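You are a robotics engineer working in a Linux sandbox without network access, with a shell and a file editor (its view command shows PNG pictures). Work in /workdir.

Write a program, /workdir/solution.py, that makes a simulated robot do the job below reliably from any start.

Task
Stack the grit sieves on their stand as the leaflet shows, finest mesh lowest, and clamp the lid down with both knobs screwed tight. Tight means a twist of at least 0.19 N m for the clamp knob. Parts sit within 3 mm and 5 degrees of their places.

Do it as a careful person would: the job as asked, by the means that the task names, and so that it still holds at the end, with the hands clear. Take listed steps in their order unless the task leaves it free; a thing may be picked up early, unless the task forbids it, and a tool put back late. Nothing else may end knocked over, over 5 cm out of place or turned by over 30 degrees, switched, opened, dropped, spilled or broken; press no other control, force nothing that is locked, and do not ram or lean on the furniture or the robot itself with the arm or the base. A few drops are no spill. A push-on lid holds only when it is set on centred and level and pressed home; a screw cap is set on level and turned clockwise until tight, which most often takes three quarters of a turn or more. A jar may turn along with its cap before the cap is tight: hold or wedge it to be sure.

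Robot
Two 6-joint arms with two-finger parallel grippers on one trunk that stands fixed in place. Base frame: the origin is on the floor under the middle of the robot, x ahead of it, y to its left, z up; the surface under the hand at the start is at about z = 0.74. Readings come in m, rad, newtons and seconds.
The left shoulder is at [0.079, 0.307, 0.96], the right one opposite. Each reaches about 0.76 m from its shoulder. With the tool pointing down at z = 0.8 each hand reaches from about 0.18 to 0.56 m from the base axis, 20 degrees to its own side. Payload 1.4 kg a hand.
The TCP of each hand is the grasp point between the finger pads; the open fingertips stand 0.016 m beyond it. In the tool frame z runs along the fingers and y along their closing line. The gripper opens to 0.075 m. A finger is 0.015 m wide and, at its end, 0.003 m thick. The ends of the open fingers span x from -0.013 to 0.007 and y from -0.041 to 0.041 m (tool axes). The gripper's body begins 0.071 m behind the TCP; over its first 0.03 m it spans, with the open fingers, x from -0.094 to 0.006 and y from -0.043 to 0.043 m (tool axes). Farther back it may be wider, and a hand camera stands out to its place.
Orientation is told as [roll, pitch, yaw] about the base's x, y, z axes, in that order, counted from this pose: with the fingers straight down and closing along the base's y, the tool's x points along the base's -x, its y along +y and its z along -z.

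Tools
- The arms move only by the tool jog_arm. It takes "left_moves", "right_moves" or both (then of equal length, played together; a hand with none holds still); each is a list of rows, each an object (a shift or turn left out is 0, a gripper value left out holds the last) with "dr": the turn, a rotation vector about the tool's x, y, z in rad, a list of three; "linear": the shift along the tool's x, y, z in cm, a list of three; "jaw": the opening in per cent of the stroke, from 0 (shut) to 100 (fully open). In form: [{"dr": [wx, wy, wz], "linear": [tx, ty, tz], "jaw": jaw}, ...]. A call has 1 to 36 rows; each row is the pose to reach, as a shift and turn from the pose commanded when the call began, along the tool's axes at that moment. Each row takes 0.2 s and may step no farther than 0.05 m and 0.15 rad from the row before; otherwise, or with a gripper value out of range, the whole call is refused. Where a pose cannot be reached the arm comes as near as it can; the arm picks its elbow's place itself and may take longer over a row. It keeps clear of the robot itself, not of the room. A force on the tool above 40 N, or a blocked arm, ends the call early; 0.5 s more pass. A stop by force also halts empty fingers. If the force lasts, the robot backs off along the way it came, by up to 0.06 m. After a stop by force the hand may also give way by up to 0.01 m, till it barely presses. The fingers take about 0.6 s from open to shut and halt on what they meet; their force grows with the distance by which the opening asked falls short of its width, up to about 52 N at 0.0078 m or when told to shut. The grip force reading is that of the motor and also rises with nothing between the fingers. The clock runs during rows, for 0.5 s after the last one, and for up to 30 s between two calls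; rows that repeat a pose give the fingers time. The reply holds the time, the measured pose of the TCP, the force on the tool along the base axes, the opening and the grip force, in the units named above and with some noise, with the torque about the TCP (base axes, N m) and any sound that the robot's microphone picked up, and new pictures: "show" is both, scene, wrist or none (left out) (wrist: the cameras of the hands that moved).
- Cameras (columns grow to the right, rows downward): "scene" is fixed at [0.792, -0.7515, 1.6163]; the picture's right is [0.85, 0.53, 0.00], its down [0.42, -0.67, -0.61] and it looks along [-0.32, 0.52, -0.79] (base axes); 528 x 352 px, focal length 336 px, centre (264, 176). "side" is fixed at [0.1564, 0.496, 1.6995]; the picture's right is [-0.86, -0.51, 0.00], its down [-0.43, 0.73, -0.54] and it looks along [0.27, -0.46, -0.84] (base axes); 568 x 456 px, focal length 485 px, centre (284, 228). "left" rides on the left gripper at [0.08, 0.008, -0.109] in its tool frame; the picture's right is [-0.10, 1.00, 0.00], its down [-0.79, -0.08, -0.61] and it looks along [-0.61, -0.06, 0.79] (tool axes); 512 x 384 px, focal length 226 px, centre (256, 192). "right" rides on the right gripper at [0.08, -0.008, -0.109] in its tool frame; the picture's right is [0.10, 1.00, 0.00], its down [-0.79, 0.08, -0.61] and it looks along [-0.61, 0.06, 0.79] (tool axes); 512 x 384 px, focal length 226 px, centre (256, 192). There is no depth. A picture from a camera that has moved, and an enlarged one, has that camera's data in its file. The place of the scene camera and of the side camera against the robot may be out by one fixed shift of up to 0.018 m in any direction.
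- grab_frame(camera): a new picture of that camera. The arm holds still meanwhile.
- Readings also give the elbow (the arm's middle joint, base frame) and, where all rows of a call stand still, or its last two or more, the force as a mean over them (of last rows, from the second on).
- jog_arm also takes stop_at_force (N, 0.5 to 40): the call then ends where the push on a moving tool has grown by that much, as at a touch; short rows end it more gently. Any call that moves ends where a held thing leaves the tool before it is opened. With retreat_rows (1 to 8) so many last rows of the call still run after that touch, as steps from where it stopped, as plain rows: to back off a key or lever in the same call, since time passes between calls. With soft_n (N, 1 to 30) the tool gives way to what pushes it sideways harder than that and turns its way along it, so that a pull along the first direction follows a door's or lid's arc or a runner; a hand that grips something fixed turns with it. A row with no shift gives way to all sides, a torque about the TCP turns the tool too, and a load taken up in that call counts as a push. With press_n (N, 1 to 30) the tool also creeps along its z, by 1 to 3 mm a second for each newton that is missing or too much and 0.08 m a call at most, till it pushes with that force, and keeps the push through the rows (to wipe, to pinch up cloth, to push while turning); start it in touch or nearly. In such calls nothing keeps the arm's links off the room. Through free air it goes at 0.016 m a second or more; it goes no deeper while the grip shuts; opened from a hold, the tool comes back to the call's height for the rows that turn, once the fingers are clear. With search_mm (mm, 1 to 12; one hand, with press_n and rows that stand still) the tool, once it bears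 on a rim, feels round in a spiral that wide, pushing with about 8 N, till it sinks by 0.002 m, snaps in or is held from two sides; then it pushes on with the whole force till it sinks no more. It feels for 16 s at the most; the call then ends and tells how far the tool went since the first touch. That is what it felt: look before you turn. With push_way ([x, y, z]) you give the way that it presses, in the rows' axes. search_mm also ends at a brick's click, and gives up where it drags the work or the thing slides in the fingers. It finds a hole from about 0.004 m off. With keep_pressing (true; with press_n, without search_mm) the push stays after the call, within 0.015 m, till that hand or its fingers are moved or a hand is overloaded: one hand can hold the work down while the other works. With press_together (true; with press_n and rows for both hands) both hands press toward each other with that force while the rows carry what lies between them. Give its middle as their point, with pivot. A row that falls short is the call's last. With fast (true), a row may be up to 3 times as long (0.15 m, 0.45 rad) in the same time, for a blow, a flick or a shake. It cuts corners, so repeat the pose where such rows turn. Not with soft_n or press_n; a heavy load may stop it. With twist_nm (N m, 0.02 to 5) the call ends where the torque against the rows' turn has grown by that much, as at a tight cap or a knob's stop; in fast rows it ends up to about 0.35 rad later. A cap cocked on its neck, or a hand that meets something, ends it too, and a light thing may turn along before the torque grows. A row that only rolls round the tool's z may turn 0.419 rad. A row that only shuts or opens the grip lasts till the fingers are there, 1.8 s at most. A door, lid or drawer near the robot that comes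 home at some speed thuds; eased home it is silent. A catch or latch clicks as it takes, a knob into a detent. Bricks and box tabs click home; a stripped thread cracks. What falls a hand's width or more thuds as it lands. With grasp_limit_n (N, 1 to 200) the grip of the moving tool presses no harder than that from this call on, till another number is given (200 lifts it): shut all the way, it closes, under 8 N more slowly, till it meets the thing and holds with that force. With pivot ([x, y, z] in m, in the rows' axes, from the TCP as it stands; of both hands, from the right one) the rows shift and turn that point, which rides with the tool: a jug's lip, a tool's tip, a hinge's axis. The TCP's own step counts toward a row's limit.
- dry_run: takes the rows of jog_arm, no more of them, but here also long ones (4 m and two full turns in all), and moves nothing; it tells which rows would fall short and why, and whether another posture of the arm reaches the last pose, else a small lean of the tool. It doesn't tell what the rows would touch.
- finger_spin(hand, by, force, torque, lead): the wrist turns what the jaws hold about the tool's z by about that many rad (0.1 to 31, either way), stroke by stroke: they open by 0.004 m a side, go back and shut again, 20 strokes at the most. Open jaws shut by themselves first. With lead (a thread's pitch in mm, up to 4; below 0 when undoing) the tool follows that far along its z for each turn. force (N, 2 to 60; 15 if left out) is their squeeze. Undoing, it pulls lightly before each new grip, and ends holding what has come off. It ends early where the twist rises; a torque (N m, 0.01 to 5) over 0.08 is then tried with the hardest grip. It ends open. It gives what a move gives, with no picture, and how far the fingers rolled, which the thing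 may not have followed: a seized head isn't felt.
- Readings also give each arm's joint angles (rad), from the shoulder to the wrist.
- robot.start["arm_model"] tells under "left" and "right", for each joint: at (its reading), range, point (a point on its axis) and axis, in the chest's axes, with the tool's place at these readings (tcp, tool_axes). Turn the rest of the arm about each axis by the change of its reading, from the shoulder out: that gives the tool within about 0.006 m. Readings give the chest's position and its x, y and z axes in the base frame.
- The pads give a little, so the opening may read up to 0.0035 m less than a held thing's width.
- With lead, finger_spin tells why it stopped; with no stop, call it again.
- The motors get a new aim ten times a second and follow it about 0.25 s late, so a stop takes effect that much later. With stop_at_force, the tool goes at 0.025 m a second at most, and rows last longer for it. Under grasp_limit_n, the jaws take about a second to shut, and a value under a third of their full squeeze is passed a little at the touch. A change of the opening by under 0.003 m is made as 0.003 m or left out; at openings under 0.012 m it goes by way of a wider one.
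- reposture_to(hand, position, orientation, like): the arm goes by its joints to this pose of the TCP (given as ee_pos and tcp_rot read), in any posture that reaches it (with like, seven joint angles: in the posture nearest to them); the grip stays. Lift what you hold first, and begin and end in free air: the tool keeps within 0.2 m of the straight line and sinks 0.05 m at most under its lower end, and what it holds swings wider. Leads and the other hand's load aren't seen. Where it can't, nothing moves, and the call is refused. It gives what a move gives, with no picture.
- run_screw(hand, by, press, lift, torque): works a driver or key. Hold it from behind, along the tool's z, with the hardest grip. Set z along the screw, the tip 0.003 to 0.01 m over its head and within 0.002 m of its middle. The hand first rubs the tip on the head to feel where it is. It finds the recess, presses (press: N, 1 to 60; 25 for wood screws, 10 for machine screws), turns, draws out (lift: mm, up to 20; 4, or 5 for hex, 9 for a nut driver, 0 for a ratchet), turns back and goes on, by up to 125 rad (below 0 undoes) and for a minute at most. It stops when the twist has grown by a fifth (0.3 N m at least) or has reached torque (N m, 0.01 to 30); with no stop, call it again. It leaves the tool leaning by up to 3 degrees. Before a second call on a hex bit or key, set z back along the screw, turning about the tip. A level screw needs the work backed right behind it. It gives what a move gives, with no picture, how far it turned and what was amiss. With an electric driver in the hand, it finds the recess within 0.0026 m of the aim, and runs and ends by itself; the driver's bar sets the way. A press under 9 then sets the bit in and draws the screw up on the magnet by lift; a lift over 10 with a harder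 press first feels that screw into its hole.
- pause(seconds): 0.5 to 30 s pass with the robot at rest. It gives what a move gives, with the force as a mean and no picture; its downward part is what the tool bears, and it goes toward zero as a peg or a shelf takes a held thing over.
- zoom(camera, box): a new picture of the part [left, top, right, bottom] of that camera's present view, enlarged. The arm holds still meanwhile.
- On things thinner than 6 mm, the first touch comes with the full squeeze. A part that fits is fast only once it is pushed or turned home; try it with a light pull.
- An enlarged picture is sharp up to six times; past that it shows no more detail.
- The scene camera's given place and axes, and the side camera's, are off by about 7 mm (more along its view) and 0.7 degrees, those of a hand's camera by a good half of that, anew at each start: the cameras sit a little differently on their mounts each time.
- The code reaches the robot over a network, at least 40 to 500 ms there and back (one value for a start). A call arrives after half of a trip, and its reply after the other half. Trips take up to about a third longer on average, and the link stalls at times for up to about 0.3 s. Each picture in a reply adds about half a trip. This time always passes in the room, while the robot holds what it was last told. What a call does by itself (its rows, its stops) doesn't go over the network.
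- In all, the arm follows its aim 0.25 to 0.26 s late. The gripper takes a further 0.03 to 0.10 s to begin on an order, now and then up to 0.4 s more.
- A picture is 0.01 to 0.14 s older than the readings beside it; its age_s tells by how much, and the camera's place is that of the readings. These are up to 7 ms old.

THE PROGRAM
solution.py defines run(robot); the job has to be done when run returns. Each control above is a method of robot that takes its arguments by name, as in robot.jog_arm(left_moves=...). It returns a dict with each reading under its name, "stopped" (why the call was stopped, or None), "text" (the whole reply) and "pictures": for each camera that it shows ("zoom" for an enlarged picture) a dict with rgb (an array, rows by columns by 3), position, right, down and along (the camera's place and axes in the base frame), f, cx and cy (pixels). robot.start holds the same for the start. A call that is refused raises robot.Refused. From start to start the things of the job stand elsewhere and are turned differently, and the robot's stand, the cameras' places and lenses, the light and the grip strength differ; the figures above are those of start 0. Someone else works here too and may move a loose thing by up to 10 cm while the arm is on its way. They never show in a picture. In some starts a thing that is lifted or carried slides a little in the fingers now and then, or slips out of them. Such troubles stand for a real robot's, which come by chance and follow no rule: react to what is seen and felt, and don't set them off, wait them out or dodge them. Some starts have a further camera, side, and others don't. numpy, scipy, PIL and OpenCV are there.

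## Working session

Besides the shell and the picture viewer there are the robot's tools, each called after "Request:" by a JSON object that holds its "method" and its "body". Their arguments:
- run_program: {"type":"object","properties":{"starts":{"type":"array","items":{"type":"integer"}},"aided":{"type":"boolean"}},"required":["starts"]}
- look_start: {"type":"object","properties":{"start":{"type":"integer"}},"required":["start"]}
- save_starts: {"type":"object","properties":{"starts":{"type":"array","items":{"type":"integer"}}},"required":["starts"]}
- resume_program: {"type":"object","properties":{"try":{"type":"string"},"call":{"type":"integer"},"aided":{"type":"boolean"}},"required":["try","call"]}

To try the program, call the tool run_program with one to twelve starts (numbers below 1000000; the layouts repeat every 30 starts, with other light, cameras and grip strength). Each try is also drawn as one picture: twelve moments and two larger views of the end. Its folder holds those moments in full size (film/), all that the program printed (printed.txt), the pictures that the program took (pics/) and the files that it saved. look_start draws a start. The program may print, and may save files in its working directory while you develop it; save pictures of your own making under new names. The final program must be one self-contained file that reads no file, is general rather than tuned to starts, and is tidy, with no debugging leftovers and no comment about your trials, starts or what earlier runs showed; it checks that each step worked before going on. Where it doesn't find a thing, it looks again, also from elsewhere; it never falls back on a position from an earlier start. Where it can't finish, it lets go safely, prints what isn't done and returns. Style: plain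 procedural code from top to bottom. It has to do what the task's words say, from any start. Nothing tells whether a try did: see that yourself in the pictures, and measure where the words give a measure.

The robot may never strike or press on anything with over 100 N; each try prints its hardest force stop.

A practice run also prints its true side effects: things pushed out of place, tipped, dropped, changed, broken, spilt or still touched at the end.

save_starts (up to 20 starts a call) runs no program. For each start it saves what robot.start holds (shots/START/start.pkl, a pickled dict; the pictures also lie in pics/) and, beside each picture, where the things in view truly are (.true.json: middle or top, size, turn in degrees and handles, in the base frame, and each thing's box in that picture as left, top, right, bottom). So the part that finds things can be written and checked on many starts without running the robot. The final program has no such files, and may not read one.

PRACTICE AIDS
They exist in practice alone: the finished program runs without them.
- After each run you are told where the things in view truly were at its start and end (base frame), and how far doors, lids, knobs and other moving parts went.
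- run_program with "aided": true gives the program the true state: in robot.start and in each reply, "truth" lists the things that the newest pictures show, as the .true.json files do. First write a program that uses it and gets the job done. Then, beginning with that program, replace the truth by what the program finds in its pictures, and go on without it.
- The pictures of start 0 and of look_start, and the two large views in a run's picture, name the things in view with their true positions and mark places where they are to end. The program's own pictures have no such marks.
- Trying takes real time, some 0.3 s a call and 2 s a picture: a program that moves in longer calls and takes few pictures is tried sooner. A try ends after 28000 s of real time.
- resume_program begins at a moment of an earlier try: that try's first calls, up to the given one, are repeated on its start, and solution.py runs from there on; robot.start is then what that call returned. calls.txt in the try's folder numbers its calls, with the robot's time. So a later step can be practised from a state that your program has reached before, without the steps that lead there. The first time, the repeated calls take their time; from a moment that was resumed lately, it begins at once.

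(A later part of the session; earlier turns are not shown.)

```bash
cd /workdir/dev && cat src/40_find.py src/50_plan.py
```

```text
# ---------------------------------------------------------------- finding things on the table

# Colour against the table's: log of red over green, of blue over green, and of the brightness.
COLOURS = {'pan': (0.36, -1.8, -1.06), 'frame': (-0.08, 0.16, -0.16), 'collar': (-0.08, 0.15, -1.2), 'lid': (0.13, -0.74, -0.6),
           'red insert': (0.68, 0.08, -0.38), 'yellow insert': (0.02, -0.6, 0.03), 'green insert': (-0.55, -0.25, -0.27),
           'blue insert': (-0.46, 0.6, -0.23), 'knob': (-0.1, 0.18, -0.7), 'bar': (-0.35, 0.02, -0.33), 'stand': (-0.35, 0.03, -0.48)}
CELL = 0.002
FLOOR_PLAN = np.dstack(np.meshgrid(np.arange(0.12, 0.9, CELL), np.arange(-0.98, 0.76, CELL), indexing='ij'))


def shape_of(name):
    return SHAPES[name.split()[-1]]


def tint(rgb):
    level = np.log(np.asarray(rgb) + 8)
    return np.stack([level[..., 0] - level[..., 1], level[..., 2] - level[..., 1], level.mean(-1)], -1)


def colour_gap(colour, name):
    """Distance from the named thing's colour; up to about 1 is a match."""
    usual = np.array(COLOURS[name])
    return np.linalg.norm((colour - usual) / ([0.09, 0.09, 0.45] + [0.45, 0.45, 0.15] * abs(usual)), axis=-1)


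def colour_miss(view, name, T):
    """The colour gap of a thing that stands on the table at T in the camera's frame."""
    shape, colours = shape_of(name), []
    for points in (shape.skin, circle(shape.radius + 0.025, 0)):
        points = carry(T, points)
        points = points[in_sight(view, points, [(shape, T)])]
        if len(points) < 5:
            return np.inf
        colours.append(tint(np.median(sample(view.rgb, pixels(view, points)[None])[0], 0)))
    return colour_gap(colours[0] - colours[1], name)


def looks_like(view, name, fit):
    """Whether a fit on the table is the named thing; gloss changes colours, so a close fit makes up for some colour."""
    return fit.score > (0.5 if name == 'knob' else 0.3) and colour_miss(view, name, fit.T) < 1 + 3 * max(fit.score - 0.4, 0)


def from_above(view, camera, height):
    """The picture laid on a level plane over the table, and where it has data."""
    points = carry(inv(camera), np.dstack([FLOOR_PLAN, np.full(FLOOR_PLAN.shape[:2], TABLE + height)]))
    uv = pixels(view, points)
    return sample(view.rgb, uv), (sample(view.free, uv) > 0.99) & (points[..., 2] > 0.03) & (points[..., 2] < view.f / 450)


def circle_spots(view, camera, height, radius, band):
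    """Places where the picture has a level circle of about this radius."""
    rgb, valid = from_above(view, camera, height)
    field = edge_field(*gradients(rgb), view.grain) * ndimage.binary_erosion(valid, iterations=3)[..., None]
    reach = int((radius + 2 * band) / CELL)
    v, u = np.mgrid[-reach:reach + 1, -reach:reach + 1]
    ring = np.exp(-((np.hypot(u, v) * CELL - radius) / band) ** 4) * CELL / (2 * np.pi * radius)
    match = sum(cv2.filter2D(field[..., i], -1, ring * wave(2 * np.arctan2(v, u))) for i, wave in enumerate((np.cos, np.sin)))
    match = cv2.GaussianBlur(match, (0, 0), 1)
    tops = np.argwhere((match == ndimage.maximum_filter(match, reach)) & (match > 0.3))
    return [FLOOR_PLAN[i, j] for i, j in sorted(tops, key=lambda top: -match[tuple(top)])[:12]]


def find_round(view, camera, wanted):
    """The names and fits of the wanted round things that the picture shows on the table."""
    found = []
    for names, height, radius, band in (([name for name in wanted if name != 'knob'], 0.024, 0.039, 0.006),
                                        ([name for name in wanted if name == 'knob'], 0.015, 0.0128, 0.003)):
        for x, y in circle_spots(view, camera, height, radius, band) if names else ():
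            ray = np.array([x, y, TABLE + height]) - camera[:3, 3]
            guesses = []
            for name in names:
                rim = 0.012 if name == 'lid' or 'insert' in name else shape_of(name).height
                at = camera[:3, 3] + ray * (TABLE + rim - camera[2, 3]) / ray[2]
                guess = inv(camera) @ upright(*at[:2])
                guesses.append((colour_miss(view, name, guess), name, guess))
            matches = []
            for miss, name, guess in sorted(guesses, key=lambda entry: entry[0])[:3]:
                fit = miss < (1.5 if matches else 3) and locate(view, shape_of(name), guess, 0.004, 0.02, 0.05)
                if fit and fit.share > 0.55 and looks_like(view, name, fit):
                    matches.append((name, fit))
            found += sorted(matches, key=lambda match: 0.15 * colour_miss(view, match[0], match[1].T) - match[1].score)[:1]
    return found


def find_flat(views, cameras, name):
    """The likeliest pose of the bar, the stand or the leaflet, from the colours of the table in all the pictures."""
    votes = seen = 0.0
    for view, camera in zip(views, cameras):
        rgb, valid = from_above(view, camera, 0.0 if name == 'leaflet' else 0.013)
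        colour = tint(rgb)
        wood = valid & (abs(colour[..., 0] - 0.15) < 0.12) & (abs(colour[..., 1] + 0.22) < 0.13)
        if wood.sum() > 500:
            colour -= np.median(colour[wood], 0)
            like = (colour[..., 1] > 0.07) & (colour[..., 2] > 0.15) if name == 'leaflet' else colour_gap(colour, name) < 1
            votes, seen = votes + (like & valid), seen + valid
    share = cv2.resize(np.float32(votes / (seen + 0.3)) + np.zeros(FLOOR_PLAN.shape[:2], np.float32), None, fx=0.5, fy=0.5,
                       interpolation=cv2.INTER_AREA)
    half, yaws = {'bar': ((0.012, 0.095), range(0, 180, 3)), 'stand': ((0.06, 0.1), range(0, 180, 3)),
                  'leaflet': ((0.02, 0.21), range(-30, 31, 2))}[name]
    reach = int((half[1] + 0.04) / (2 * CELL))
    x, y = np.mgrid[-reach:reach + 1, -reach:reach + 1] * 2 * CELL
    best = []
    for yaw in np.radians(yaws):
        out = np.maximum(abs(x * np.cos(yaw) + y * np.sin(yaw)) - half[0], abs(y * np.cos(yaw) - x * np.sin(yaw)) - half[1])
        inside, border = out < 0, (out >= 0) & (out < 0.016)
        match = cv2.filter2D(share, -1, inside / inside.sum() - border / border.sum(), borderType=cv2.BORDER_CONSTANT)
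        i, j = np.unravel_index(match.argmax(), match.shape)
        best.append((match[i, j], *(FLOOR_PLAN[2 * i, 2 * j] + CELL / 2), yaw))
    match, x, y, yaw = max(best)
    if match < 0.2:
        return None
    return upright(x, y, TABLE, yaw) @ (upright(0.076, 0, 0) if name == 'leaflet' else upright(0, 0, 0, np.pi / 2))


# ---------------------------------------------------------------- the map, and the arms' errors

def new_spot(name, T):
    return Record(name=name, T=T, z=T[2, 3], lost=False, seated=name in ('stand', 'leaflet'))


def on_table(T):
    return T[2, 3] < TABLE + 0.008


def facing(thing, T, heading):
    """The pose T with its x axis toward the heading: a round thing may be turned freely, the bar end for end."""
    if shape_of(thing.name).round:
        y = np.cross(T[:3, 2], heading)
        y /= np.linalg.norm(y)
        return pose(np.array([np.cross(y, T[:3, 2]), y, T[:3, 2]]).T, T[:3, 3])
    return T if T[:3, 0] @ heading > 0 else T @ upright(0, 0, 0, np.pi)


def move_spot(job, thing, T):
    """Note that a thing now stands at T; its earlier sightings still serve the calibration."""
    former = Record(**vars(thing))
    for sighting in job.sightings:
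        if sighting.spot is thing:
            sighting.spot = former
    thing.T, thing.z, thing.lost = T, T[2, 3], False


def add_sighting(job, view, name, fit, spot=None):
    shape = shape_of(name)
    ray = carry(fit.T, shape.middle)
    doubt = inv(fit.info / 1.5 ** 2 + np.diag([0.02 ** -2] * 3 + [0.3 ** -2] * 3)) + np.diag([0.0005 ** 2] * 3 + [0.012 ** 2] * 3)
    doubt[:3, :3] += np.outer(ray, ray) * (0.5 * np.linalg.norm(ray) / view.f / shape.radius) ** 2
    doubt *= 100 if name == 'leaflet' else 1
    job.sightings.append(Record(arm=view.arm, q=view.q, play=view.play, name=name, T=fit.T, score=fit.score * fit.share,
                                spot=spot, weight=np.linalg.cholesky(inv(doubt)).T))


def camera_of(shot):
    return camera_poses(shot.arm, shot.q, shot.play, shot.arm.error)


def calibrate(job, scales=(4, 3)):
    """Fit the arms' errors and the spots of the things to all sightings; `scales` tell what counts as an outlier."""
    used = [s for s in job.sightings if s.spot]
    if not used:
        return
    spots = list({id(s.spot): s.spot for s in used}.values())
    owner = np.array([[spot is s.spot for spot in spots].index(True) for s in used])
    hand = np.array([s.arm is job.arms[1] for s in used], int)
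    q, play, seen, weight = (np.array([getattr(s, key) for s in used]) for key in ('q', 'play', 'T', 'weight'))
    middle = np.array([np.r_[shape_of(s.name).middle, 1] for s in used])[..., None]
    axes = np.array([UP if shape_of(s.name).round else (0.5, 0.5, 0.5) for s in used])

    def misses(errors, places):
        cameras = np.empty_like(seen)
        for i, arm in enumerate(job.arms):
            cameras[hand == i] = camera_poses(arm, q[hand == i], play[hand == i], errors[i])
        T = inv(cameras) @ pose(rot(2, places[owner, 3]), places[owner, :3])
        turn = np.cross(seen[:, :3, :3], T[:, :3, :3], axis=1) @ axes[..., None]
        return (weight @ np.concatenate([((T - seen) @ middle)[:, :3], turn], 1))[..., 0]

    errors = np.array([arm.error for arm in job.arms])
    places = np.array([(*spot.T[:3, 3], yaw_of(spot.T)) for spot in spots])
    centre = np.r_[USUAL_ERROR, USUAL_ERROR, np.ravel([(*place[:2], spot.z, place[3]) for spot, place in zip(spots, places)])]
    prior = np.r_[ERROR_SD, ERROR_SD, np.ravel([(1, 1, 0.0002 if spot.z == TABLE else 0.001, 1) for spot in spots])] ** -2.0
    rows = np.arange(len(used))
    for scale in scales:
        miss = misses(errors, places)
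        J = np.zeros((len(used), 6, len(prior)))
        for k in range(18):
            J[rows, :, 18 * hand + k] = (misses(errors + 1e-6 * np.eye(18)[k], places) - miss) / 1e-6
        for k in range(4):
            J[rows, :, 36 + 4 * owner + k] = (misses(errors, places + 1e-6 * np.eye(4)[k]) - miss) / 1e-6
        trust = 1 / np.sqrt(1 + (miss ** 2).sum(1) / scale ** 2)
        J, miss = (J * trust[:, None, None]).reshape(-1, len(prior)), (miss * trust[:, None]).ravel()
        state = np.r_[errors.ravel(), places.ravel()]
        state -= np.linalg.solve(J.T @ J + np.diag(prior), J.T @ miss + prior * (state - centre))
        errors, places = state[:36].reshape(2, 18), state[36:].reshape(-1, 4)
    for arm, error in zip(job.arms, errors):
        arm.error = error
    for spot, place in zip(spots, places):
        spot.T = upright(*place)


def gather(job, names, radius):
    """Group the sightings of round things into spots, as many of a name as `names` holds, the best seen first."""
    spots = []
    for name in sorted(set(names)):
        left = [s for s in job.sightings if s.name == name]
        places = np.reshape([(camera_of(s) @ s.T)[:2, 3] for s in left], (-1, 2))
        support = np.array([s.score for s in left])
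        close = np.linalg.norm(places[:, None] - places, axis=2) < radius
        for s in left:
            s.spot = None
        for _ in range(names.count(name)):
            if support.any():
                best = np.argmax(close @ support * (support > 0))
                members = np.flatnonzero(close[best] & (support > 0))
                spots.append(new_spot(name, upright(*np.median(places[members], 0))))
                for i in members:
                    left[i].spot = spots[-1]
                support[np.linalg.norm(places - places[best], axis=1) < max(radius, 1.8 * shape_of(name).radius)] = 0
    return spots


# ---------------------------------------------------------------- keeping clear of things

FINGER_BALLS = np.array([(x, 0.8 * r, z, r) for z, r, xs in (
    (0.012, 0.004, (-0.007, 0.001)), (0.002, 0.005, (-0.014, -0.007, 0.0)), (-0.011, 0.006, (-0.023, -0.012, -0.001)),
    (-0.027, 0.009, (-0.034, -0.019, -0.004)), (-0.046, 0.013, (-0.048, -0.028, -0.008))) for x in xs])
HAND_BALLS = np.array([(x, y, -0.07, 0.018) for x in (-0.08, -0.056, -0.032, -0.008) for y in (-0.03, 0, 0.03)]
                      + [(-0.044, 0, z, 0.034) for z in (-0.1, -0.125, -0.15, -0.172)] + [(-0.078, 0, -0.095, 0.022)]
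                      + [(x, 0, -0.113, 0.011) for x in (0, 0.02, 0.04, 0.06)] + [(0.082, 0, -0.111, 0.022)])
LINK_BALLS = (np.array([(0, 0, z, 0.05) for z in (0.18, 0.26)]),
              np.array([(-0.06, 0, z, 0.042) for z in (0.03, 0.08, 0.125, 0.165, 0.205, 0.245)]),
              np.array([(-0.06, 0, 0.074, 0.038), (-0.05, 0, 0.035, 0.038)]))
POLAR_SCALE = np.array([0.4, 1, 1, 0.15, 0.15, 0.15])


def block(x, y, top, radius, half=(0, 0), yaw=0.0, bottom=0.0):
    """An upright obstacle with a rounded-rectangle footprint."""
    return x, y, yaw, half[0], half[1], radius, (top + bottom) / 2, (top - bottom) / 2


def blocks_of(name, T):
    (x, y, z), yaw, shape = T[:3, 3], yaw_of(T), shape_of(name)
    if name == 'stand':
        return [block(x, y, z + BASE, 0, (0.1, 0.06), yaw), block(x, y, z + 0.023, 0.048)] + [
            block(*carry(T, np.array([s, 0, top])), radius) for s in (-POST, POST)
            for top, radius in ((SHOULDER, 0.0075), (STUD_TOP, 0.004))]
    if name == 'leaflet':
        return [block(x, y, z + shape.height * k / 6, 0.008, (0.016 * (7 - k), 0.21), yaw) for k in range(1, 7)]
    if name == 'bar':
        return [block(x, y, z + shape.height, 0, (0.095, 0.012), yaw, z)]
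    return [block(x, y, z + shape.height, shape.radius, bottom=z)]


def fixed_blocks(job, arm):
    """The robot's plate, the arm's own foot, the other arm where it rests, and what lies beside the work area."""
    return [block(0.03, 0, 0.9, 0, (0.12, 0.44), bottom=0.83), block(0.06, -0.3 * arm.side, 0.99, 0.05),
            block(0.11, 0.35 * arm.side, 1.3, 0.08, (0.07, 0), arm.side * np.pi / 4, 0.9)] + job.sides


def hull_points(name):
    shape = shape_of(name)
    if name == 'bar':
        return np.array([(x, y, z) for x in np.linspace(-0.095, 0.095, 11) for y in (-0.012, 0.012) for z in (0, 0.012)])
    return np.vstack([circle(shape.radius, 0, 16), circle(shape.radius / 2, 0, 6), circle(shape.radius, shape.height, 16)])


def body(arm, q, opening, load=np.zeros((0, 3))):
    """Centres and radii of balls that cover the fingers, the load, the hand and the arm, in that order."""
    finger = FINGER_BALLS + [0, opening / 2, 0, 0]
    tool = np.vstack([finger, finger * [1, -1, 1, 1], np.c_[load, np.full(len(load), 0.001)], HAND_BALLS])
    frames = true_links(arm, q)
    sets = list(zip(frames[3:] + frames[:3], (tool,) + LINK_BALLS))
    centres = [balls[:, :3] @ np.swapaxes(T[..., :3, :3], -1, -2) + T[..., None, :3, 3] for T, balls in sets]
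    return np.concatenate(centres, -2), np.concatenate([balls[:, 3] for _, balls in sets])


def gap(centres, radii, blocks):
    """The least distance between a set of balls and the blocks."""
    x, y, z = np.ascontiguousarray(np.moveaxis(centres, -1, 0), np.float32)
    least = np.ones_like(x)
    for bx, by, yaw, hx, hy, radius, bz, hz in np.array(blocks, np.float32):
        u, v = x - bx, y - by
        if hx or hy:
            c, s = np.cos(yaw), np.sin(yaw)
            u, v = np.maximum(abs(c * u + s * v) - hx, 0), np.maximum(abs(c * v - s * u) - hy, 0)
        side, up = np.maximum(np.sqrt(u * u + v * v) - radius, 0), np.maximum(abs(z - bz) - hz, 0)
        least = np.minimum(least, side * side + up * up)
    return (np.sqrt(least) - radii).min(-1)


def polar(arm, T):
    """A tool pose as bearing, radius and height from the arm's foot, heading against the bearing, roll and pitch."""
    x, y, z = T[:3, 3] - mount(arm.side)[:3, 3]
    bearing = np.arctan2(y, x)
    heading, roll, pitch = Rotation.from_matrix(rot(2, -bearing) @ T[:3, :3] @ DOWN).as_euler('ZXY')
    return np.array([bearing, np.hypot(x, y), z, heading, roll, -pitch])


def from_polar(arm, u):
    bearing, radius, z, heading, roll, pitch = np.moveaxis(u, -1, 0)
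    return pose(rot(2, bearing + heading) @ rot(0, roll) @ rot(1, -pitch) @ DOWN,
                mount(arm.side)[:3, 3] + np.stack([radius * np.cos(bearing), radius * np.sin(bearing), z], -1))


def between(a, b):
    count = int(np.linalg.norm((b - a) * POLAR_SCALE) / 0.006) + 2
    return a + np.outer(np.arange(1, count + 1) / count, b - a)


def route(start, goal, room, wanted, keep_level):
    """Polar waypoints from start to goal with `room` of `wanted` or more, less near a tight end; None if none is found."""
    ends = np.minimum(room(np.array([start, goal])), wanted) - 0.002

    def free_share(a, b):
        u = between(a, b)
        need = [end + 0.15 * np.maximum(np.linalg.norm((u - tip) * POLAR_SCALE, axis=1) - 0.02, 0)
                for end, tip in zip(ends, (start, goal))]
        bad = np.flatnonzero(room(u) < np.minimum(np.minimum(*need), wanted))
        return bad[0] / len(u) if len(bad) else 1.0

    def grow(tree, target):
        near = int(np.argmin(np.linalg.norm((np.array([u for u, _ in tree]) - target) * POLAR_SCALE, axis=1)))
        share = free_share(tree[near][0], target)
        if share > 0:
            tree.append((tree[near][0] + share * (target - tree[near][0]), near))
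        return share

    def branch(tree):
        at, path = len(tree) - 1, []
        while at is not None:
            u, at = tree[at]
            path.append(u)
        return path

    if free_share(start, goal) == 1:
        return [start, goal]
    rng = np.random.default_rng(0)
    trees = [(start, None)], [(goal, None)]
    for turn in range(1500):
        mine, other = trees[turn % 2], trees[1 - turn % 2]
        centre = mine[rng.integers(len(mine))][0] if rng.random() < 0.6 else start + rng.random() * (goal - start)
        spread = rng.choice([0.02, 0.05, 0.1]) / POLAR_SCALE * [1, 1, 1, 1, 0, 0 if keep_level and turn < 700 else 0.5]
        if grow(mine, centre + rng.normal(size=6) * spread) > 0 and grow(other, mine[-1][0]) == 1:
            path = branch(trees[0])[::-1] + branch(trees[1])[1:]
            for _ in range(80):
                i, j = np.sort(rng.integers(len(path) - 1, size=2))
                a, b = (path[k] + rng.random() * (path[k + 1] - path[k]) for k in (i, j))
                if i < j and free_share(a, b) == 1:
                    path = path[:i + 1] + [a, b] + path[j + 1:]
            return path
    return None


def free_way(job, arm, goal):
    """Tool poses, one for each row, that lead to the goal well above the loose parts and around all else; or None."""
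    blocks = fixed_blocks(job, arm) + [block(0.5, 0, TABLE + 0.045, 2)] + [
        b for thing in job.things if thing is not arm.part and not thing.lost and (thing.seated or not on_table(thing.T))
        for b in blocks_of(thing.name, thing.T)]
    load = carry(inv(arm.hold), hull_points(arm.part.name)) if arm.part else np.zeros((0, 3))

    def room(u):
        q = motor_angles(arm, from_polar(arm, u))
        return np.minimum(gap(*body(arm, q, arm.width, load), blocks), 0.25 * joint_room(q))

    for wanted in (0.025, 0.012):
        path = route(polar(arm, tool_pose(arm)), polar(arm, goal), room, wanted, arm.part is not None)
        if path:
            u = np.vstack([path[0]] + [between(a, b) for a, b in zip(path, path[1:])])
            steps = np.diff(u, axis=0)
            rows = np.maximum(np.linalg.norm(steps * POLAR_SCALE, axis=1) / np.clip(room(u[1:]), 0.008, 0.03),
                              abs(np.diff(motor_angles(arm, from_polar(arm, u)), axis=0)).max(1) / 0.15)
            rows = np.r_[0, np.cumsum(np.maximum(rows, np.hypot(abs(steps[:, 0] + steps[:, 3]), abs(steps[:, 4:]).sum(1)) / 0.12))]
            at = np.linspace(0, rows[-1], int(rows[-1]) + 2)[1:]
            return from_polar(arm, np.stack([np.interp(at, rows, column) for column in u.T], -1))
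    return None


# ---------------------------------------------------------------- choosing a grip

def new_grip(tip, opening, width, sink, offsets=((0, 0, 0),)):
    """Fingertip height over the part's foot, opening, width when shut, how deep it sinks into its seat, and where it is held."""
    return Record(tip=tip, opening=opening, width=width, sink=sink, offsets=np.array(offsets))


PAD = np.array([-0.003, 0, 0.009])
WALL = (0, -0.0406, 0), (0, 0.0406, 0)
GRIPS = {'pan': new_grip(0.021, 0.022, 0.003, 0.007, WALL), 'frame': new_grip(0.023, 0.022, 0.003, SPIGOT, WALL),
         'collar': new_grip(0.031, 0.022, 0.003, SPIGOT, WALL), 'insert': new_grip(0.012, 0.03, 0.014, 0.028),
         'lid': new_grip(0.016, 0.04, 0.026, SPIGOT), 'knob': new_grip(0.004, 0.04, 0.0256, 0.014),
         'bar': new_grip(0.003, 0.048, 0.024, 0.026, [(x / 1000, 0, 0) for x in (-85, -60, -40, -20, 0, 20, 40, 60, 85)])}


def grip_of(name):
    return GRIPS[name.split()[-1]]


def holds_for(name):
    """The tool's pose in the part's frame for each way to grip it."""
    pitch = np.radians(np.arange(0, 86, 5))[:, None]
    R = tool_rotation(0, pitch)
    pad = grip_of(name).offsets + UP * (grip_of(name).tip + 0.007 * np.cos(pitch) + 0.008 * np.sin(pitch))[..., None]
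    return pose(R, pad - R @ PAD).reshape(-1, 4, 4)


def rise_at(name, T):
    """How far above T the hand comes and goes."""
    return max(grip_of(name).sink + 0.015, 0.026, TABLE + 0.07 - T[2, 3])


def rate(job, arm, thing, T, holds, skews=(0,)):
    """How easily the arm holds the thing at T, for each hold and each heading, and the tool's poses.

    With `skews` the fingers may come down askew on the bar, which turns into line as they shut.
    """
    name = thing.name
    turns = np.radians(np.arange(0, 360, 7.5) if shape_of(name).round else (0, 180))
    straight = (T @ upright(0, 0, 0, turns))[:, None] @ holds[:, None, None]
    R = rot(2, np.radians(skews)) @ straight[..., :3, :3]
    tools = pose(R, straight[..., :3, 3] + (straight[..., :3, :3] - R) @ PAD)
    q = motor_angles(arm, np.array([tools, shifted(tools, UP * rise_at(name, T))]))
    room = joint_room(q).min(0)
    ease, near = np.full(room.shape, -np.inf), room > 0.03
    if near.any():
        others, hosts = fixed_blocks(job, arm), [block(0.5, 0, TABLE, 2)] + blocks_of(name, T)
        for other in job.things:
            if other is not thing and not other.lost:
                under = not on_table(T) and not on_table(other.T) and other.T[2, 3] < T[2, 3]
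                (hosts if under else others).extend(blocks_of(other.name, other.T))
        centres, radii = body(arm, q[:, near], grip_of(name).opening)
        hand = 2 * len(FINGER_BALLS)
        clear = np.minimum(gap(centres, radii, others).min(0), gap(centres[0, :, hand:], radii[hand:], hosts))
        if len(skews) > 1:
            turned_to = (tools @ inv(holds)[:, None, None])[near]
            swept = hull_points(name) @ np.swapaxes(turned_to[:, :3, :3], 1, 2) + turned_to[:, None, :3, 3]
            clear[(gap(swept, 0.002, others) < 0) & (np.broadcast_to(skews, near.shape)[near] != 0)] = 0
        ease[near] = np.where(clear > 0.003, np.minimum(np.minimum(room[near] / 0.25, clear / 0.02), 1), -np.inf)
    dislike = 0.2 * np.arccos(-holds[:, 2, 2]) + 3 * abs(holds[:, 0, 3]) * (name == 'bar')
    ease -= dislike[:, None, None] + 0.008 * np.abs(skews) + 0.05 * abs(q[0, ..., 5])
    return ease.reshape(len(holds), -1), tools.reshape(len(holds), -1, 4, 4)


def rests(job, thing):
    """Free places where the thing can be put down for a new grip."""
    yaws = [0] if shape_of(thing.name).round else np.radians(np.arange(0, 180, 15))
    blocks = [b for other in job.things if other is not thing for b in blocks_of(other.name, other.T)]
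    places = [upright(x, y, TABLE, yaw) for x in np.arange(0.28, 0.57, 0.04) for y in np.arange(-0.4, 0.41, 0.05)
              if cv2.pointPolygonTest(job.area, (float(x), float(y)), True) > -0.005 for yaw in yaws]
    places = [T for T in places if gap(carry(T, hull_points(thing.name)), 0, blocks) > 0.014]
    for lid in job.things:
        if lid.name == 'lid' and thing.name == 'bar':
            places += [upright(*lid.T[:2, 3], lid.T[2, 3] + SHAPES['lid'].height, yaw_of(job.stand.T) + yaw) for yaw in yaws[2:-1]]
    return places


def next_move(job, thing, goal, attempt):
    """The arm, its hold, the tool's pose at the pick and the place to go to, which is the goal or a rest on the way; or None."""
    holds = holds_for(thing.name)

    def best_headings(T, skews=(0,)):
        ease, tools = (np.concatenate(part) for part in zip(*[rate(job, arm, thing, T, holds, skews) for arm in job.arms]))
        return ease.max(1), tools[np.arange(len(ease)), ease.argmax(1)]

    here, tools = best_headings(thing.T, range(-30, 31, 6) if thing.name == 'bar' and on_table(thing.T) else (0,))
    here -= np.random.default_rng(attempt).random(len(here)) * 0.1 * max(attempt - 2, 0)
    places = [goal]
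    if np.minimum(here, best_headings(goal)[0]).max() < 0.25:
        places += rests(job, thing)
    ease = np.array([best_headings(T)[0] for T in places])
    onward, totals = np.where(np.arange(len(places)) == 0, 1.0, -np.inf), []
    for stops in range(3):
        eases = np.broadcast_arrays(here, ease, onward[:, None])
        totals.append(np.min(eases, 0) + 0.1 * np.sum(eases, 0) - 0.4 * stops)
        onward = np.minimum(ease, np.minimum(ease, onward[:, None]).max(0)).max(1)
    if np.max(totals) == -np.inf:
        return None
    _, place, way = np.unravel_index(np.argmax(totals), np.shape(totals))
    trace('plan', thing.name, job.arms[way // len(holds)].hand, 'stops', _, 'ease', here[way], ease[place, way], 'pitch', np.degrees(np.arccos(-holds[way % len(holds), 2, 2])), 'off', holds[way % len(holds), :2, 3], 'to', places[place][:3, 3])  #dev
    return Record(arm=job.arms[way // len(holds)], hold=holds[way % len(holds)], tool=tools[way], place=places[place])
```

```bash
cd /workdir/dev && cat src/60_move.py src/70_survey.py src/80_handle.py src/95_run.py
```

```text
# ---------------------------------------------------------------- moving and looking

def jog(job, arm, angles, jaw=None, **options):
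    """Send the arm through readings of its joints, as shifts from where it is; returns why it was stopped, if it was."""
    grip = {} if jaw is None else {'jaw': 100 * jaw / STROKE}
    base = arm.q
    for first in range(0, len(angles), 36):
        batch = np.array(angles[first:first + 36])
        rows = [{'dr': logm(step[:3, :3]).tolist(), 'linear': (100 * step[:3, 3]).tolist(), **grip}
                for step in inv(reading_pose(arm, base)) @ reading_pose(arm, batch)]
        reply = job.robot.jog_arm(**{arm.hand + '_moves': rows}, **options)
        base, reached = batch[-1], joints(arm.side, inv(mount(arm.side)) @ read_pose(reply, arm.hand))
        trace('jog', arm.hand[0], len(rows), jaw, options or '', 'err', np.round(1000 * (reading_pose(arm, reached) - reading_pose(arm, base))[:3, 3], 1), 'F', reply[arm.hand + '_force'], 'M', reply[arm.hand + '_torque'], 'w', 1000 * reply[arm.hand + '_grip_width'], (reply['stopped'] or '')[:110], level=2)  #dev
        for q in [q for q in batch if not reply['stopped'] and abs(q[0] - base[0]) > 0.01] + [reached]:
            note_angles(arm, q)
        arm.width, arm.parked = reply[arm.hand + '_grip_width'], False
        if arm.part and arm.width < 0.4 * grip_of(arm.part.name).width:
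            trace('DROPPED', arm.part.name, tool_pose(arm)[:3, 3])  #dev
            move_spot(job, arm.part, upright(*(tool_pose(arm) @ inv(arm.hold))[:2, 3]))
            arm.part.lost, arm.part = True, None
            return 'the part has left the fingers'
        if reply['stopped']:
            return reply['stopped']
    return None


def follow(job, arm, poses, jaw=None, **options):
    """Take the true tool through the poses, making up for the play of the first joint."""
    q = motor_angles(arm, np.array(poses))
    play, bearing = arm.play, arm.q[0]
    for row in q:
        if abs(row[0] - bearing) > 0.0004:
            play, bearing = -np.sign(row[0] - bearing) * PLAY, row[0]
        row[0] += arm.play - play
    return jog(job, arm, q, jaw, **options)


def straight(job, arm, goal, step=0.01, settle=2, **options):
    """Move the tool along a line and let it settle."""
    start = tool_pose(arm)
    change = np.r_[goal[:3, 3] - start[:3, 3], logm(goal[:3, :3] @ start[:3, :3].T)]
    count = int(max(np.linalg.norm(change[:3]) / step, np.linalg.norm(change[3:]) / 0.08)) + 1
    shares = np.minimum(np.arange(1, count + settle + 1) / count, 1)
    return follow(job, arm, [nudged(start, share * change, start[:3, 3]) for share in shares], **options)


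def set_jaw(job, arm, opening):
    return jog(job, arm, [arm.q] * 4, opening)


def perch(arm, outward, radius, z, pitch, twist=0):
    """A tool pose from its bearing and heading in degrees toward the arm's own side."""
    return from_polar(arm, np.array([-arm.side * np.radians(outward), radius, z - 0.96, -arm.side * np.radians(twist), 0,
                                     np.radians(pitch)]))


def travel(job, arm, goal, jaw=None):
    """Go to the pose by a free way, with the other arm out of the way; returns whether it got there."""
    for other in job.arms:
        if other is not arm and not park(job, other):
            return False
    return go(job, arm, goal, jaw)


def go(job, arm, goal, jaw=None):
    way = free_way(job, arm, goal)
    return way is not None and not follow(job, arm, [*way, goal, goal], jaw)


def park(job, arm):
    if not arm.parked:
        arm.parked = go(job, arm, perch(arm, 45, 0.22, 1.04, 15))
    return arm.parked


def shoot(job, arm, box):
    picture = job.robot.zoom(camera=arm.hand, box=[int(edge) for edge in box])['pictures']['zoom']
    note_angles(arm, joints(arm.side, inv(mount(arm.side)) @ picture_pose(picture) @ inv(arm.lens.T)))
    view = make_view(picture)
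    view.arm, view.q, view.play = arm, arm.q, arm.play
    return view


def look(job, arm, points=None, box=None):
    """A view from the hand's camera: enlarged to the box or to take in the points, else whole."""
    size = arm.lens.size
    if points is not None:
        uv = np.clip(pixels(arm.lens, carry(inv(camera_of(Record(arm=arm, q=arm.q, play=arm.play))), points)), 0, size)
        span = size * np.clip(((uv.max(0) - uv.min(0) + 28) / size).max(), 0.25, 1)
        corner = np.clip((uv.max(0) + uv.min(0) - span) / 2, 0, size - span)
        box = np.r_[corner, corner + span]
    view = shoot(job, arm, (0, 0, *size) if box is None else box)
    hide_gripper(view, inv(arm.eye), arm.width + 0.002 * (arm.part is not None))
    return view


def covers_for(job, view, but):
    """The shapes and poses, in the camera's frame, of the things near the hand that may hide others."""
    arm, camera = view.arm, camera_of(view)
    covers = [(shape_of(thing.name), inv(camera) @ thing.T) for thing in job.things
              if thing is not but and thing is not arm.part and thing.name != 'leaflet' and not thing.lost
              and np.linalg.norm(thing.T[:2, 3] - camera[:2, 3]) < 0.3]
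    return covers + ([(shape_of(arm.part.name), inv(arm.hold @ arm.eye))] if arm.part and arm.part is not but else [])


def sight(job, view, thing, T, across, along, turn):
    """The fit of a thing that should be near T, with its pose in the room as `world`; None if it isn't seen there."""
    fit = locate(view, shape_of(thing.name), inv(camera_of(view)) @ T, across, along, turn, covers_for(job, view, thing))
    if fit:
        fit.world = camera_of(view) @ fit.T
    snap(view, thing, T, fit, covers_for(job, view, thing))  #dev
    return fit if fit and fit.score > 0.25 else None


# ---------------------------------------------------------------- surveying the table

ROUND_PARTS = ['pan', 'collar', 'lid', 'knob', 'knob'] + 4 * ['frame'] + [c + ' insert' for c in ('red', 'yellow', 'green', 'blue')]
LOOKOUTS = ((35, 0.36, 1.04, 18, 0), (15, 0.36, 1.04, 22, -45), (0, 0.45, 1.04, 32, 0), (-20, 0.36, 1.04, 22, 45),
            (-40, 0.36, 1.04, 20, 0), (-25, 0.2, 1.03, 6, 0), (20, 0.2, 1.03, 6, 0))
MORE_LOOKOUTS = ((55, 0.3, 1.04, 12, 0), (25, 0.44, 1.04, 30, 10), (0, 0.3, 1.04, 12, 0), (-25, 0.44, 1.04, 30, -10),
                 (-55, 0.28, 1.04, 12, 0), (-10, 0.3, 1.04, 8, -70), (0, 0.3, 1.04, 8, 70))
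HALVES = (0, 0, 272, 204), (240, 0, 512, 204)


def find_eye(job, arm):
    """Measure where the camera sits on the tool from the open fingers in its picture; returns whether that worked."""
    fit = locate(shoot(job, arm, (156, 125, 356, 275)), OPEN_FINGERS, inv(arm.lens.T), 0.003, 0.008, 0.006)
    trace('eye', arm.hand, fit and fit.score, fit and 1000 * (inv(fit.T) - arm.lens.T)[:3, 3])  #dev
    if fit and fit.score > 0.55:
        arm.eye = inv(fit.T)
    return arm.eye is not arm.lens.T


def build_map(job, views):
    """Find the things in the survey's views and calibrate the arms by them; returns the names that are missing."""
    job.sightings = []
    for view in views:
        for name, fit in view.found:
            add_sighting(job, view, name, fit)
    gather(job, ROUND_PARTS, 0.06)
    calibrate(job, (60, 30, 15, 8, 4))
    job.things = gather(job, ROUND_PARTS, 0.015)
    calibrate(job)
    for name in ('stand', 'bar', 'leaflet'):
        T = find_flat(views, [camera_of(view) for view in views], name)
        if T is not None:
            thing = new_spot(name, T)
            fits = [(view, locate(view, SHAPES[name], inv(camera_of(view)) @ T, 0.004, 0.004, 0.025)) for view in views]
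            fits = [(view, fit) for view, fit in fits if fit and fit.share > 0.35 and fit.score > 0.3]
            for view, fit in fits:
                add_sighting(job, view, name, fit, thing)
            job.things += [thing] if fits else []
    calibrate(job)
    missing = ROUND_PARTS + ['stand', 'bar', 'leaflet']
    for thing in job.things:
        if sum(s.score for s in job.sightings if s.spot is thing) > 0.5:
            missing.remove(thing.name)
    return missing


def survey(job):
    """Look over the table with both hands, again from other places if something is missing; returns what still is."""
    for arm in job.arms:
        go(job, arm, perch(arm, -np.degrees(arm.q[0]), 0.22, 1.03, 12), STROKE)
    views = []
    for lookouts in (LOOKOUTS, MORE_LOOKOUTS):
        for arm in job.arms:
            for lookout in lookouts:
                if travel(job, arm, perch(arm, *lookout)) and (arm.eye is not arm.lens.T or find_eye(job, arm)):
                    for box in HALVES:
                        views.append(look(job, arm, box=box))
                        views[-1].found = find_round(views[-1], camera_of(views[-1]), sorted(set(ROUND_PARTS)))
        missing = build_map(job, views)
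        if not missing:
            break
    names = [thing.name for thing in job.things]
    missing = [name for name in missing if names.count(name) < max(ROUND_PARTS.count(name), 1)]
    if not missing:
        job.stand = job.things[names.index('stand')]
        job.area = cv2.convexHull(np.float32([thing.T[:2, 3] for thing in job.things if thing.name != 'leaflet']))
        job.sides = [block(0.6, y, TABLE + 0.14, 0, (0.4, 0.5)) for y in (job.area[..., 1].min() - 0.64, job.area[..., 1].max() + 0.64)]
    return missing


def scan(job, view):
    """Bring the map up to date with the loose parts that a wide view shows."""
    camera = camera_of(view)
    unseen = [thing for thing in job.things if not thing.seated and thing is not view.arm.part and on_table(thing.T)]
    names = sorted({thing.name for thing in unseen})
    found = find_round(view, camera, [name for name in names if name != 'bar'])
    T = find_flat([view], [camera], 'bar') if 'bar' in names else None
    fit = T is not None and locate(view, SHAPES['bar'], inv(camera) @ T, 0.004, 0.004, 0.04)
    if fit and fit.score > 0.5 and fit.share > 0.6:
        found.append(('bar', fit))

    def distance(thing, fit):
        return np.linalg.norm((camera @ fit.T - thing.T)[:2, 3])

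    for moved in (False, True):
        for name, fit in found:
            T, doubt = camera @ fit.T, 0.003 + 0.025 * np.linalg.norm(fit.T[:3, 3])
            there = [t for t in job.things if not t.lost and t is not view.arm.part and distance(t, fit) < 2 * doubt]
            if not moved:
                owners = [t for t in unseen if t.name == name and not t.lost and distance(t, fit) < doubt
                          and (name != 'bar' or abs(np.sin(yaw_of(T) - yaw_of(t.T))) < 0.05)]
            else:
                owners = [t for t in unseen if t.name == name and (t.lost or distance(t, fit) < 0.12)
                          and all(other is t for other in there) and abs(T[2, 3] - TABLE) < 0.6 * doubt]
            if owners:
                thing = min(owners, key=lambda t: (not t.lost, distance(t, fit)))
                unseen = [t for t in unseen if t is not thing]
                if moved:
                    trace('MOVED', name, thing.T[:2, 3], T[:3, 3], 'score', fit.score)  #dev
                    move_spot(job, thing, upright(*T[:2, 3], TABLE, yaw_of(T)))
                add_sighting(job, view, name, Record(**{**vars(fit), 'T': inv(camera) @ facing(thing, T, thing.T[:3, 0])}), thing)
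    calibrate(job)


def search(job, thing, arm):
    """Look for a lost part, first from where the arm is, then from the lookouts nearest to where it was last."""
    last = thing.T[:3, 3].copy()

    def remoteness(entry):
        camera = perch(*entry) @ entry[0].eye
        return np.linalg.norm(carry(inv(camera), last) - [0, -0.1, 0.33])

    scan(job, look(job, arm))
    for entry in sorted([(arm, *lookout) for arm in job.arms for lookout in LOOKOUTS + MORE_LOOKOUTS], key=remoteness):
        if not thing.lost:
            break
        if travel(job, entry[0], perch(*entry), STROKE):
            for box in HALVES:
                scan(job, look(job, entry[0], box=box))
    return not thing.lost


# ---------------------------------------------------------------- taking and setting down

def outline_of(thing, T):
    return carry(T, hull_points(thing.name))


def held_pose(arm):
    return tool_pose(arm) @ inv(arm.hold)


def check_hold(job, view):
    """Measure how the part sits in the fingers, searching more widely if it has slid; returns whether it was seen."""
    arm = view.arm
    tool, T = tool_pose(arm), held_pose(arm)
    fits = [sight(job, view, arm.part, T, 0.002, 0.002, 0.03)]
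    if not fits[0] or fits[0].score < 0.85 * arm.hold_score:
        fits += [sight(job, view, arm.part, nudged(T, np.r_[0, 0, 0, turn * tool[:3, 1]], carry(tool, PAD)), 0.005, 0.005, 0.08)
                 for turn in (0, -0.15, 0.15, -0.3, 0.3)]
    fit = max(filter(None, fits), key=lambda fit: fit.score, default=None)
    if fit:
        arm.hold, arm.hold_score = inv(facing(arm.part, fit.world, np.cross(tool[:3, 1], UP))) @ tool, fit.score
    return fit is not None


def back_off(job, arm, rise):
    straight(job, arm, shifted(tool_pose(arm), UP * rise), settle=1)


def take(job, thing, move):
    """Pick the thing up as planned; returns whether it is in the hand."""
    arm, grip, name = move.arm, grip_of(thing.name), thing.name
    planned, rise, hover = thing.T, rise_at(name, thing.T), shape_of(name).height - grip.tip + 0.01
    if not travel(job, arm, shifted(move.tool, UP * rise), grip.opening):
        return False
    if on_table(planned):
        before = [other.T for other in job.things]
        scan(job, look(job, arm))
        if any(np.linalg.norm((other.T - T)[:3, 3]) > 0.008 for other, T in zip(job.things, before)):
            return False
    for height in (hover, 0):
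        view = look(job, arm, outline_of(thing, thing.T))
        fit = sight(job, view, thing, thing.T, 0.003, 0.003, 0.02)
        if not fit or on_table(planned) and not looks_like(view, name, fit):
            back_off(job, arm, rise - hover if not height else 0)
            thing.lost = True
            return False
        if on_table(planned):
            add_sighting(job, view, name, fit, thing)
            calibrate(job)
        seen = camera_of(view) @ fit.T
        tool = nudged(move.tool, np.r_[(seen - planned)[:3, 3], 0, 0, logm(seen[:3, :3] @ planned[:3, :3].T)[2]], planned[:3, 3])
        if height:
            straight(job, arm, shifted(tool, UP * height))
    blocked_way = straight(job, arm, shifted(tool, UP * hover), settle=0) or straight(job, arm, tool, stop_at_force=12)
    if not blocked_way:
        set_jaw(job, arm, 0)
    trace('width', 1000 * arm.width)  #dev
    if blocked_way or not 0.4 * grip.width < arm.width < grip.width + 0.004:
        set_jaw(job, arm, grip.opening)
        back_off(job, arm, rise)
        return False
    arm.part, arm.hold, arm.hold_score = thing, move.hold, fit.score
    straight(job, arm, shifted(tool, UP * rise))
    if arm.part:
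        check_hold(job, look(job, arm, outline_of(thing, held_pose(arm))))
    return arm.part is not None


def line_up(job, arm, aim, host):
    """Bring the held part just above its seat by what the camera shows; returns the seat's pose, or None."""
    thing, seat = arm.part, inv(host.T) @ aim
    clear = grip_of(thing.name).sink + 0.005
    for _ in range(7):
        view = look(job, arm, np.vstack([outline_of(thing, held_pose(arm)), outline_of(thing, aim)]))
        fit = check_hold(job, view) and sight(job, view, host, host.T, 0.002, 0.003, 0.01)
        if not fit:
            return None
        aim = upright(*(fit.world @ seat)[:3, 3], yaw_of(fit.world @ seat))
        miss = (held_pose(arm) - aim)[:3, 3]
        trace('miss', np.round(1000 * miss, 1), 'tilt', np.degrees(tilt_of(held_pose(arm))), 'yaw', np.degrees(yaw_of(inv(aim) @ held_pose(arm))))  #dev
        if miss[2] < clear + 0.003 and np.hypot(*miss[:2]) < 0.0007:
            break
        if straight(job, arm, shifted(aim, UP * clear) @ arm.hold, step=0.006, settle=3):
            return None
    return aim


def put(job, arm, place, host=None):
    """Set the held part down at the place, lined up with its host if it has one; returns whether it was let go there."""
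    thing, grip, rise = arm.part, grip_of(arm.part.name), rise_at(arm.part.name, place)
    ease, tools = rate(job, arm, thing, place, arm.hold[None])
    if ease.max() == -np.inf or not travel(job, arm, shifted(tools[0, ease.argmax()], UP * rise)):
        return False
    aim = tools[0, ease.argmax()] @ inv(arm.hold)
    if host:
        aim = line_up(job, arm, aim, host)
    elif check_hold(job, look(job, arm, outline_of(thing, held_pose(arm)))):
        straight(job, arm, shifted(aim, UP * 0.012) @ arm.hold, settle=0, stop_at_force=12)
    if aim is not None and arm.part:
        straight(job, arm, shifted(aim, -UP * 0.001) @ arm.hold, step=0.004, stop_at_force=10)
        trace('down', np.round(1000 * (held_pose(arm) - aim)[:3, 3], 1))  #dev
    if aim is None or not arm.part or held_pose(arm)[2, 3] > aim[2, 3] + 0.003:
        back_off(job, arm, place[2, 3] + rise - held_pose(arm)[2, 3])
        return False
    arm.part = None
    set_jaw(job, arm, grip.opening)
    move_spot(job, thing, upright(*aim[:2, 3], place[2, 3], yaw_of(aim)))
    back_off(job, arm, rise)
    view = look(job, arm, outline_of(thing, aim))
    fit = sight(job, view, thing, aim, 0.003, 0.003, 0.04)
    if not fit:
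        thing.lost = True
    elif np.linalg.norm((fit.world - aim)[:3, 3]) > 0.003 or tilt_of(fit.world) > 0.06:
        trace('NOT SEATED')  #dev
        move_spot(job, thing, fit.world)
    else:
        thing.seated = host is not None
        add_sighting(job, view, thing.name, fit, thing)
        calibrate(job)
    return True


def put_aside(job, arm):
    """Set the held part down at a free place on the table nearby; returns whether the hand is empty."""
    thing = arm.part
    places = [T for T in rests(job, thing) if on_table(T)]
    places.sort(key=lambda T: np.linalg.norm((T - held_pose(arm))[:2, 3]))
    for T in [T for T in places if rate(job, arm, thing, T, arm.hold[None])[0].max() > 0][:5]:
        if arm.part:
            put(job, arm, T)
    return arm.part is None


def bring(job, thing, host, x, z):
    """Seat the thing on its host, at x along the stand and z above the table; returns whether it sits there."""
    arm = job.arms[0]
    for attempt in range(12):
        checkpoint(job)  #dev
        if thing.seated or thing.lost and not search(job, thing, arm):
            break
        goal = upright(*carry(host.T, np.array([x, 0, 0]))[:2], TABLE + z, yaw_of(host.T))
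        move = next_move(job, thing, goal, attempt)
        if move is None:
            break
        arm = move.arm
        if take(job, thing, move):
            for _ in range(3):
                if arm.part:
                    put(job, arm, move.place, host if move.place is goal else None)
            if arm.part and not put_aside(job, arm):
                break
    return thing.seated


# ---------------------------------------------------------------- the job

# Each step: the part, its place along the stand, and the height of its foot above the table.
STEPS = [('pan', 0, BASE)] + [step for level, colour in enumerate(('red', 'yellow', 'green', 'blue')) for step in (
    ('frame', 0, 0.042 + 0.028 * level), (colour + ' insert', 0, 0.05 + 0.028 * level))] + [
    ('collar', 0, 0.154), ('lid', 0, 0.19), ('bar', 0, 0.22), ('knob', -POST, 0.232), ('knob', POST, 0.232)]


def assemble(job):
    """Do the steps in order; returns what could not be done, or None."""
    missing = not job.things and survey(job)
    if missing:
        return 'could not find: ' + ', '.join(missing)
    for name, x, z in STEPS[len(job.stack):STOP]:
        thing = min((t for t in job.things if t.name == name and not t.seated),
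                    key=lambda t: np.linalg.norm((t.T - job.stand.T)[:2, 3]))
        rings = [t for t in job.stack if 'insert' not in t.name]
        if not bring(job, thing, job.stand if name in ('pan', 'bar', 'knob') else rings[-1], x, z):
            return 'could not seat the ' + name
        job.stack.append(thing)
    return None


def run(robot):
    job = Record(robot=robot, arms=[new_arm(robot.start, 'left', -1.0), new_arm(robot.start, 'right', 1.0)],
                 things=[], stack=[], sightings=[], sides=[])
    job = restored(job)  #dev
    trouble = assemble(job)
    checkpoint(job)  #dev
    for arm in job.arms:
        park(job, arm)
    print('Not done: ' + trouble if trouble else 'The sieves are stacked and clamped.')
```

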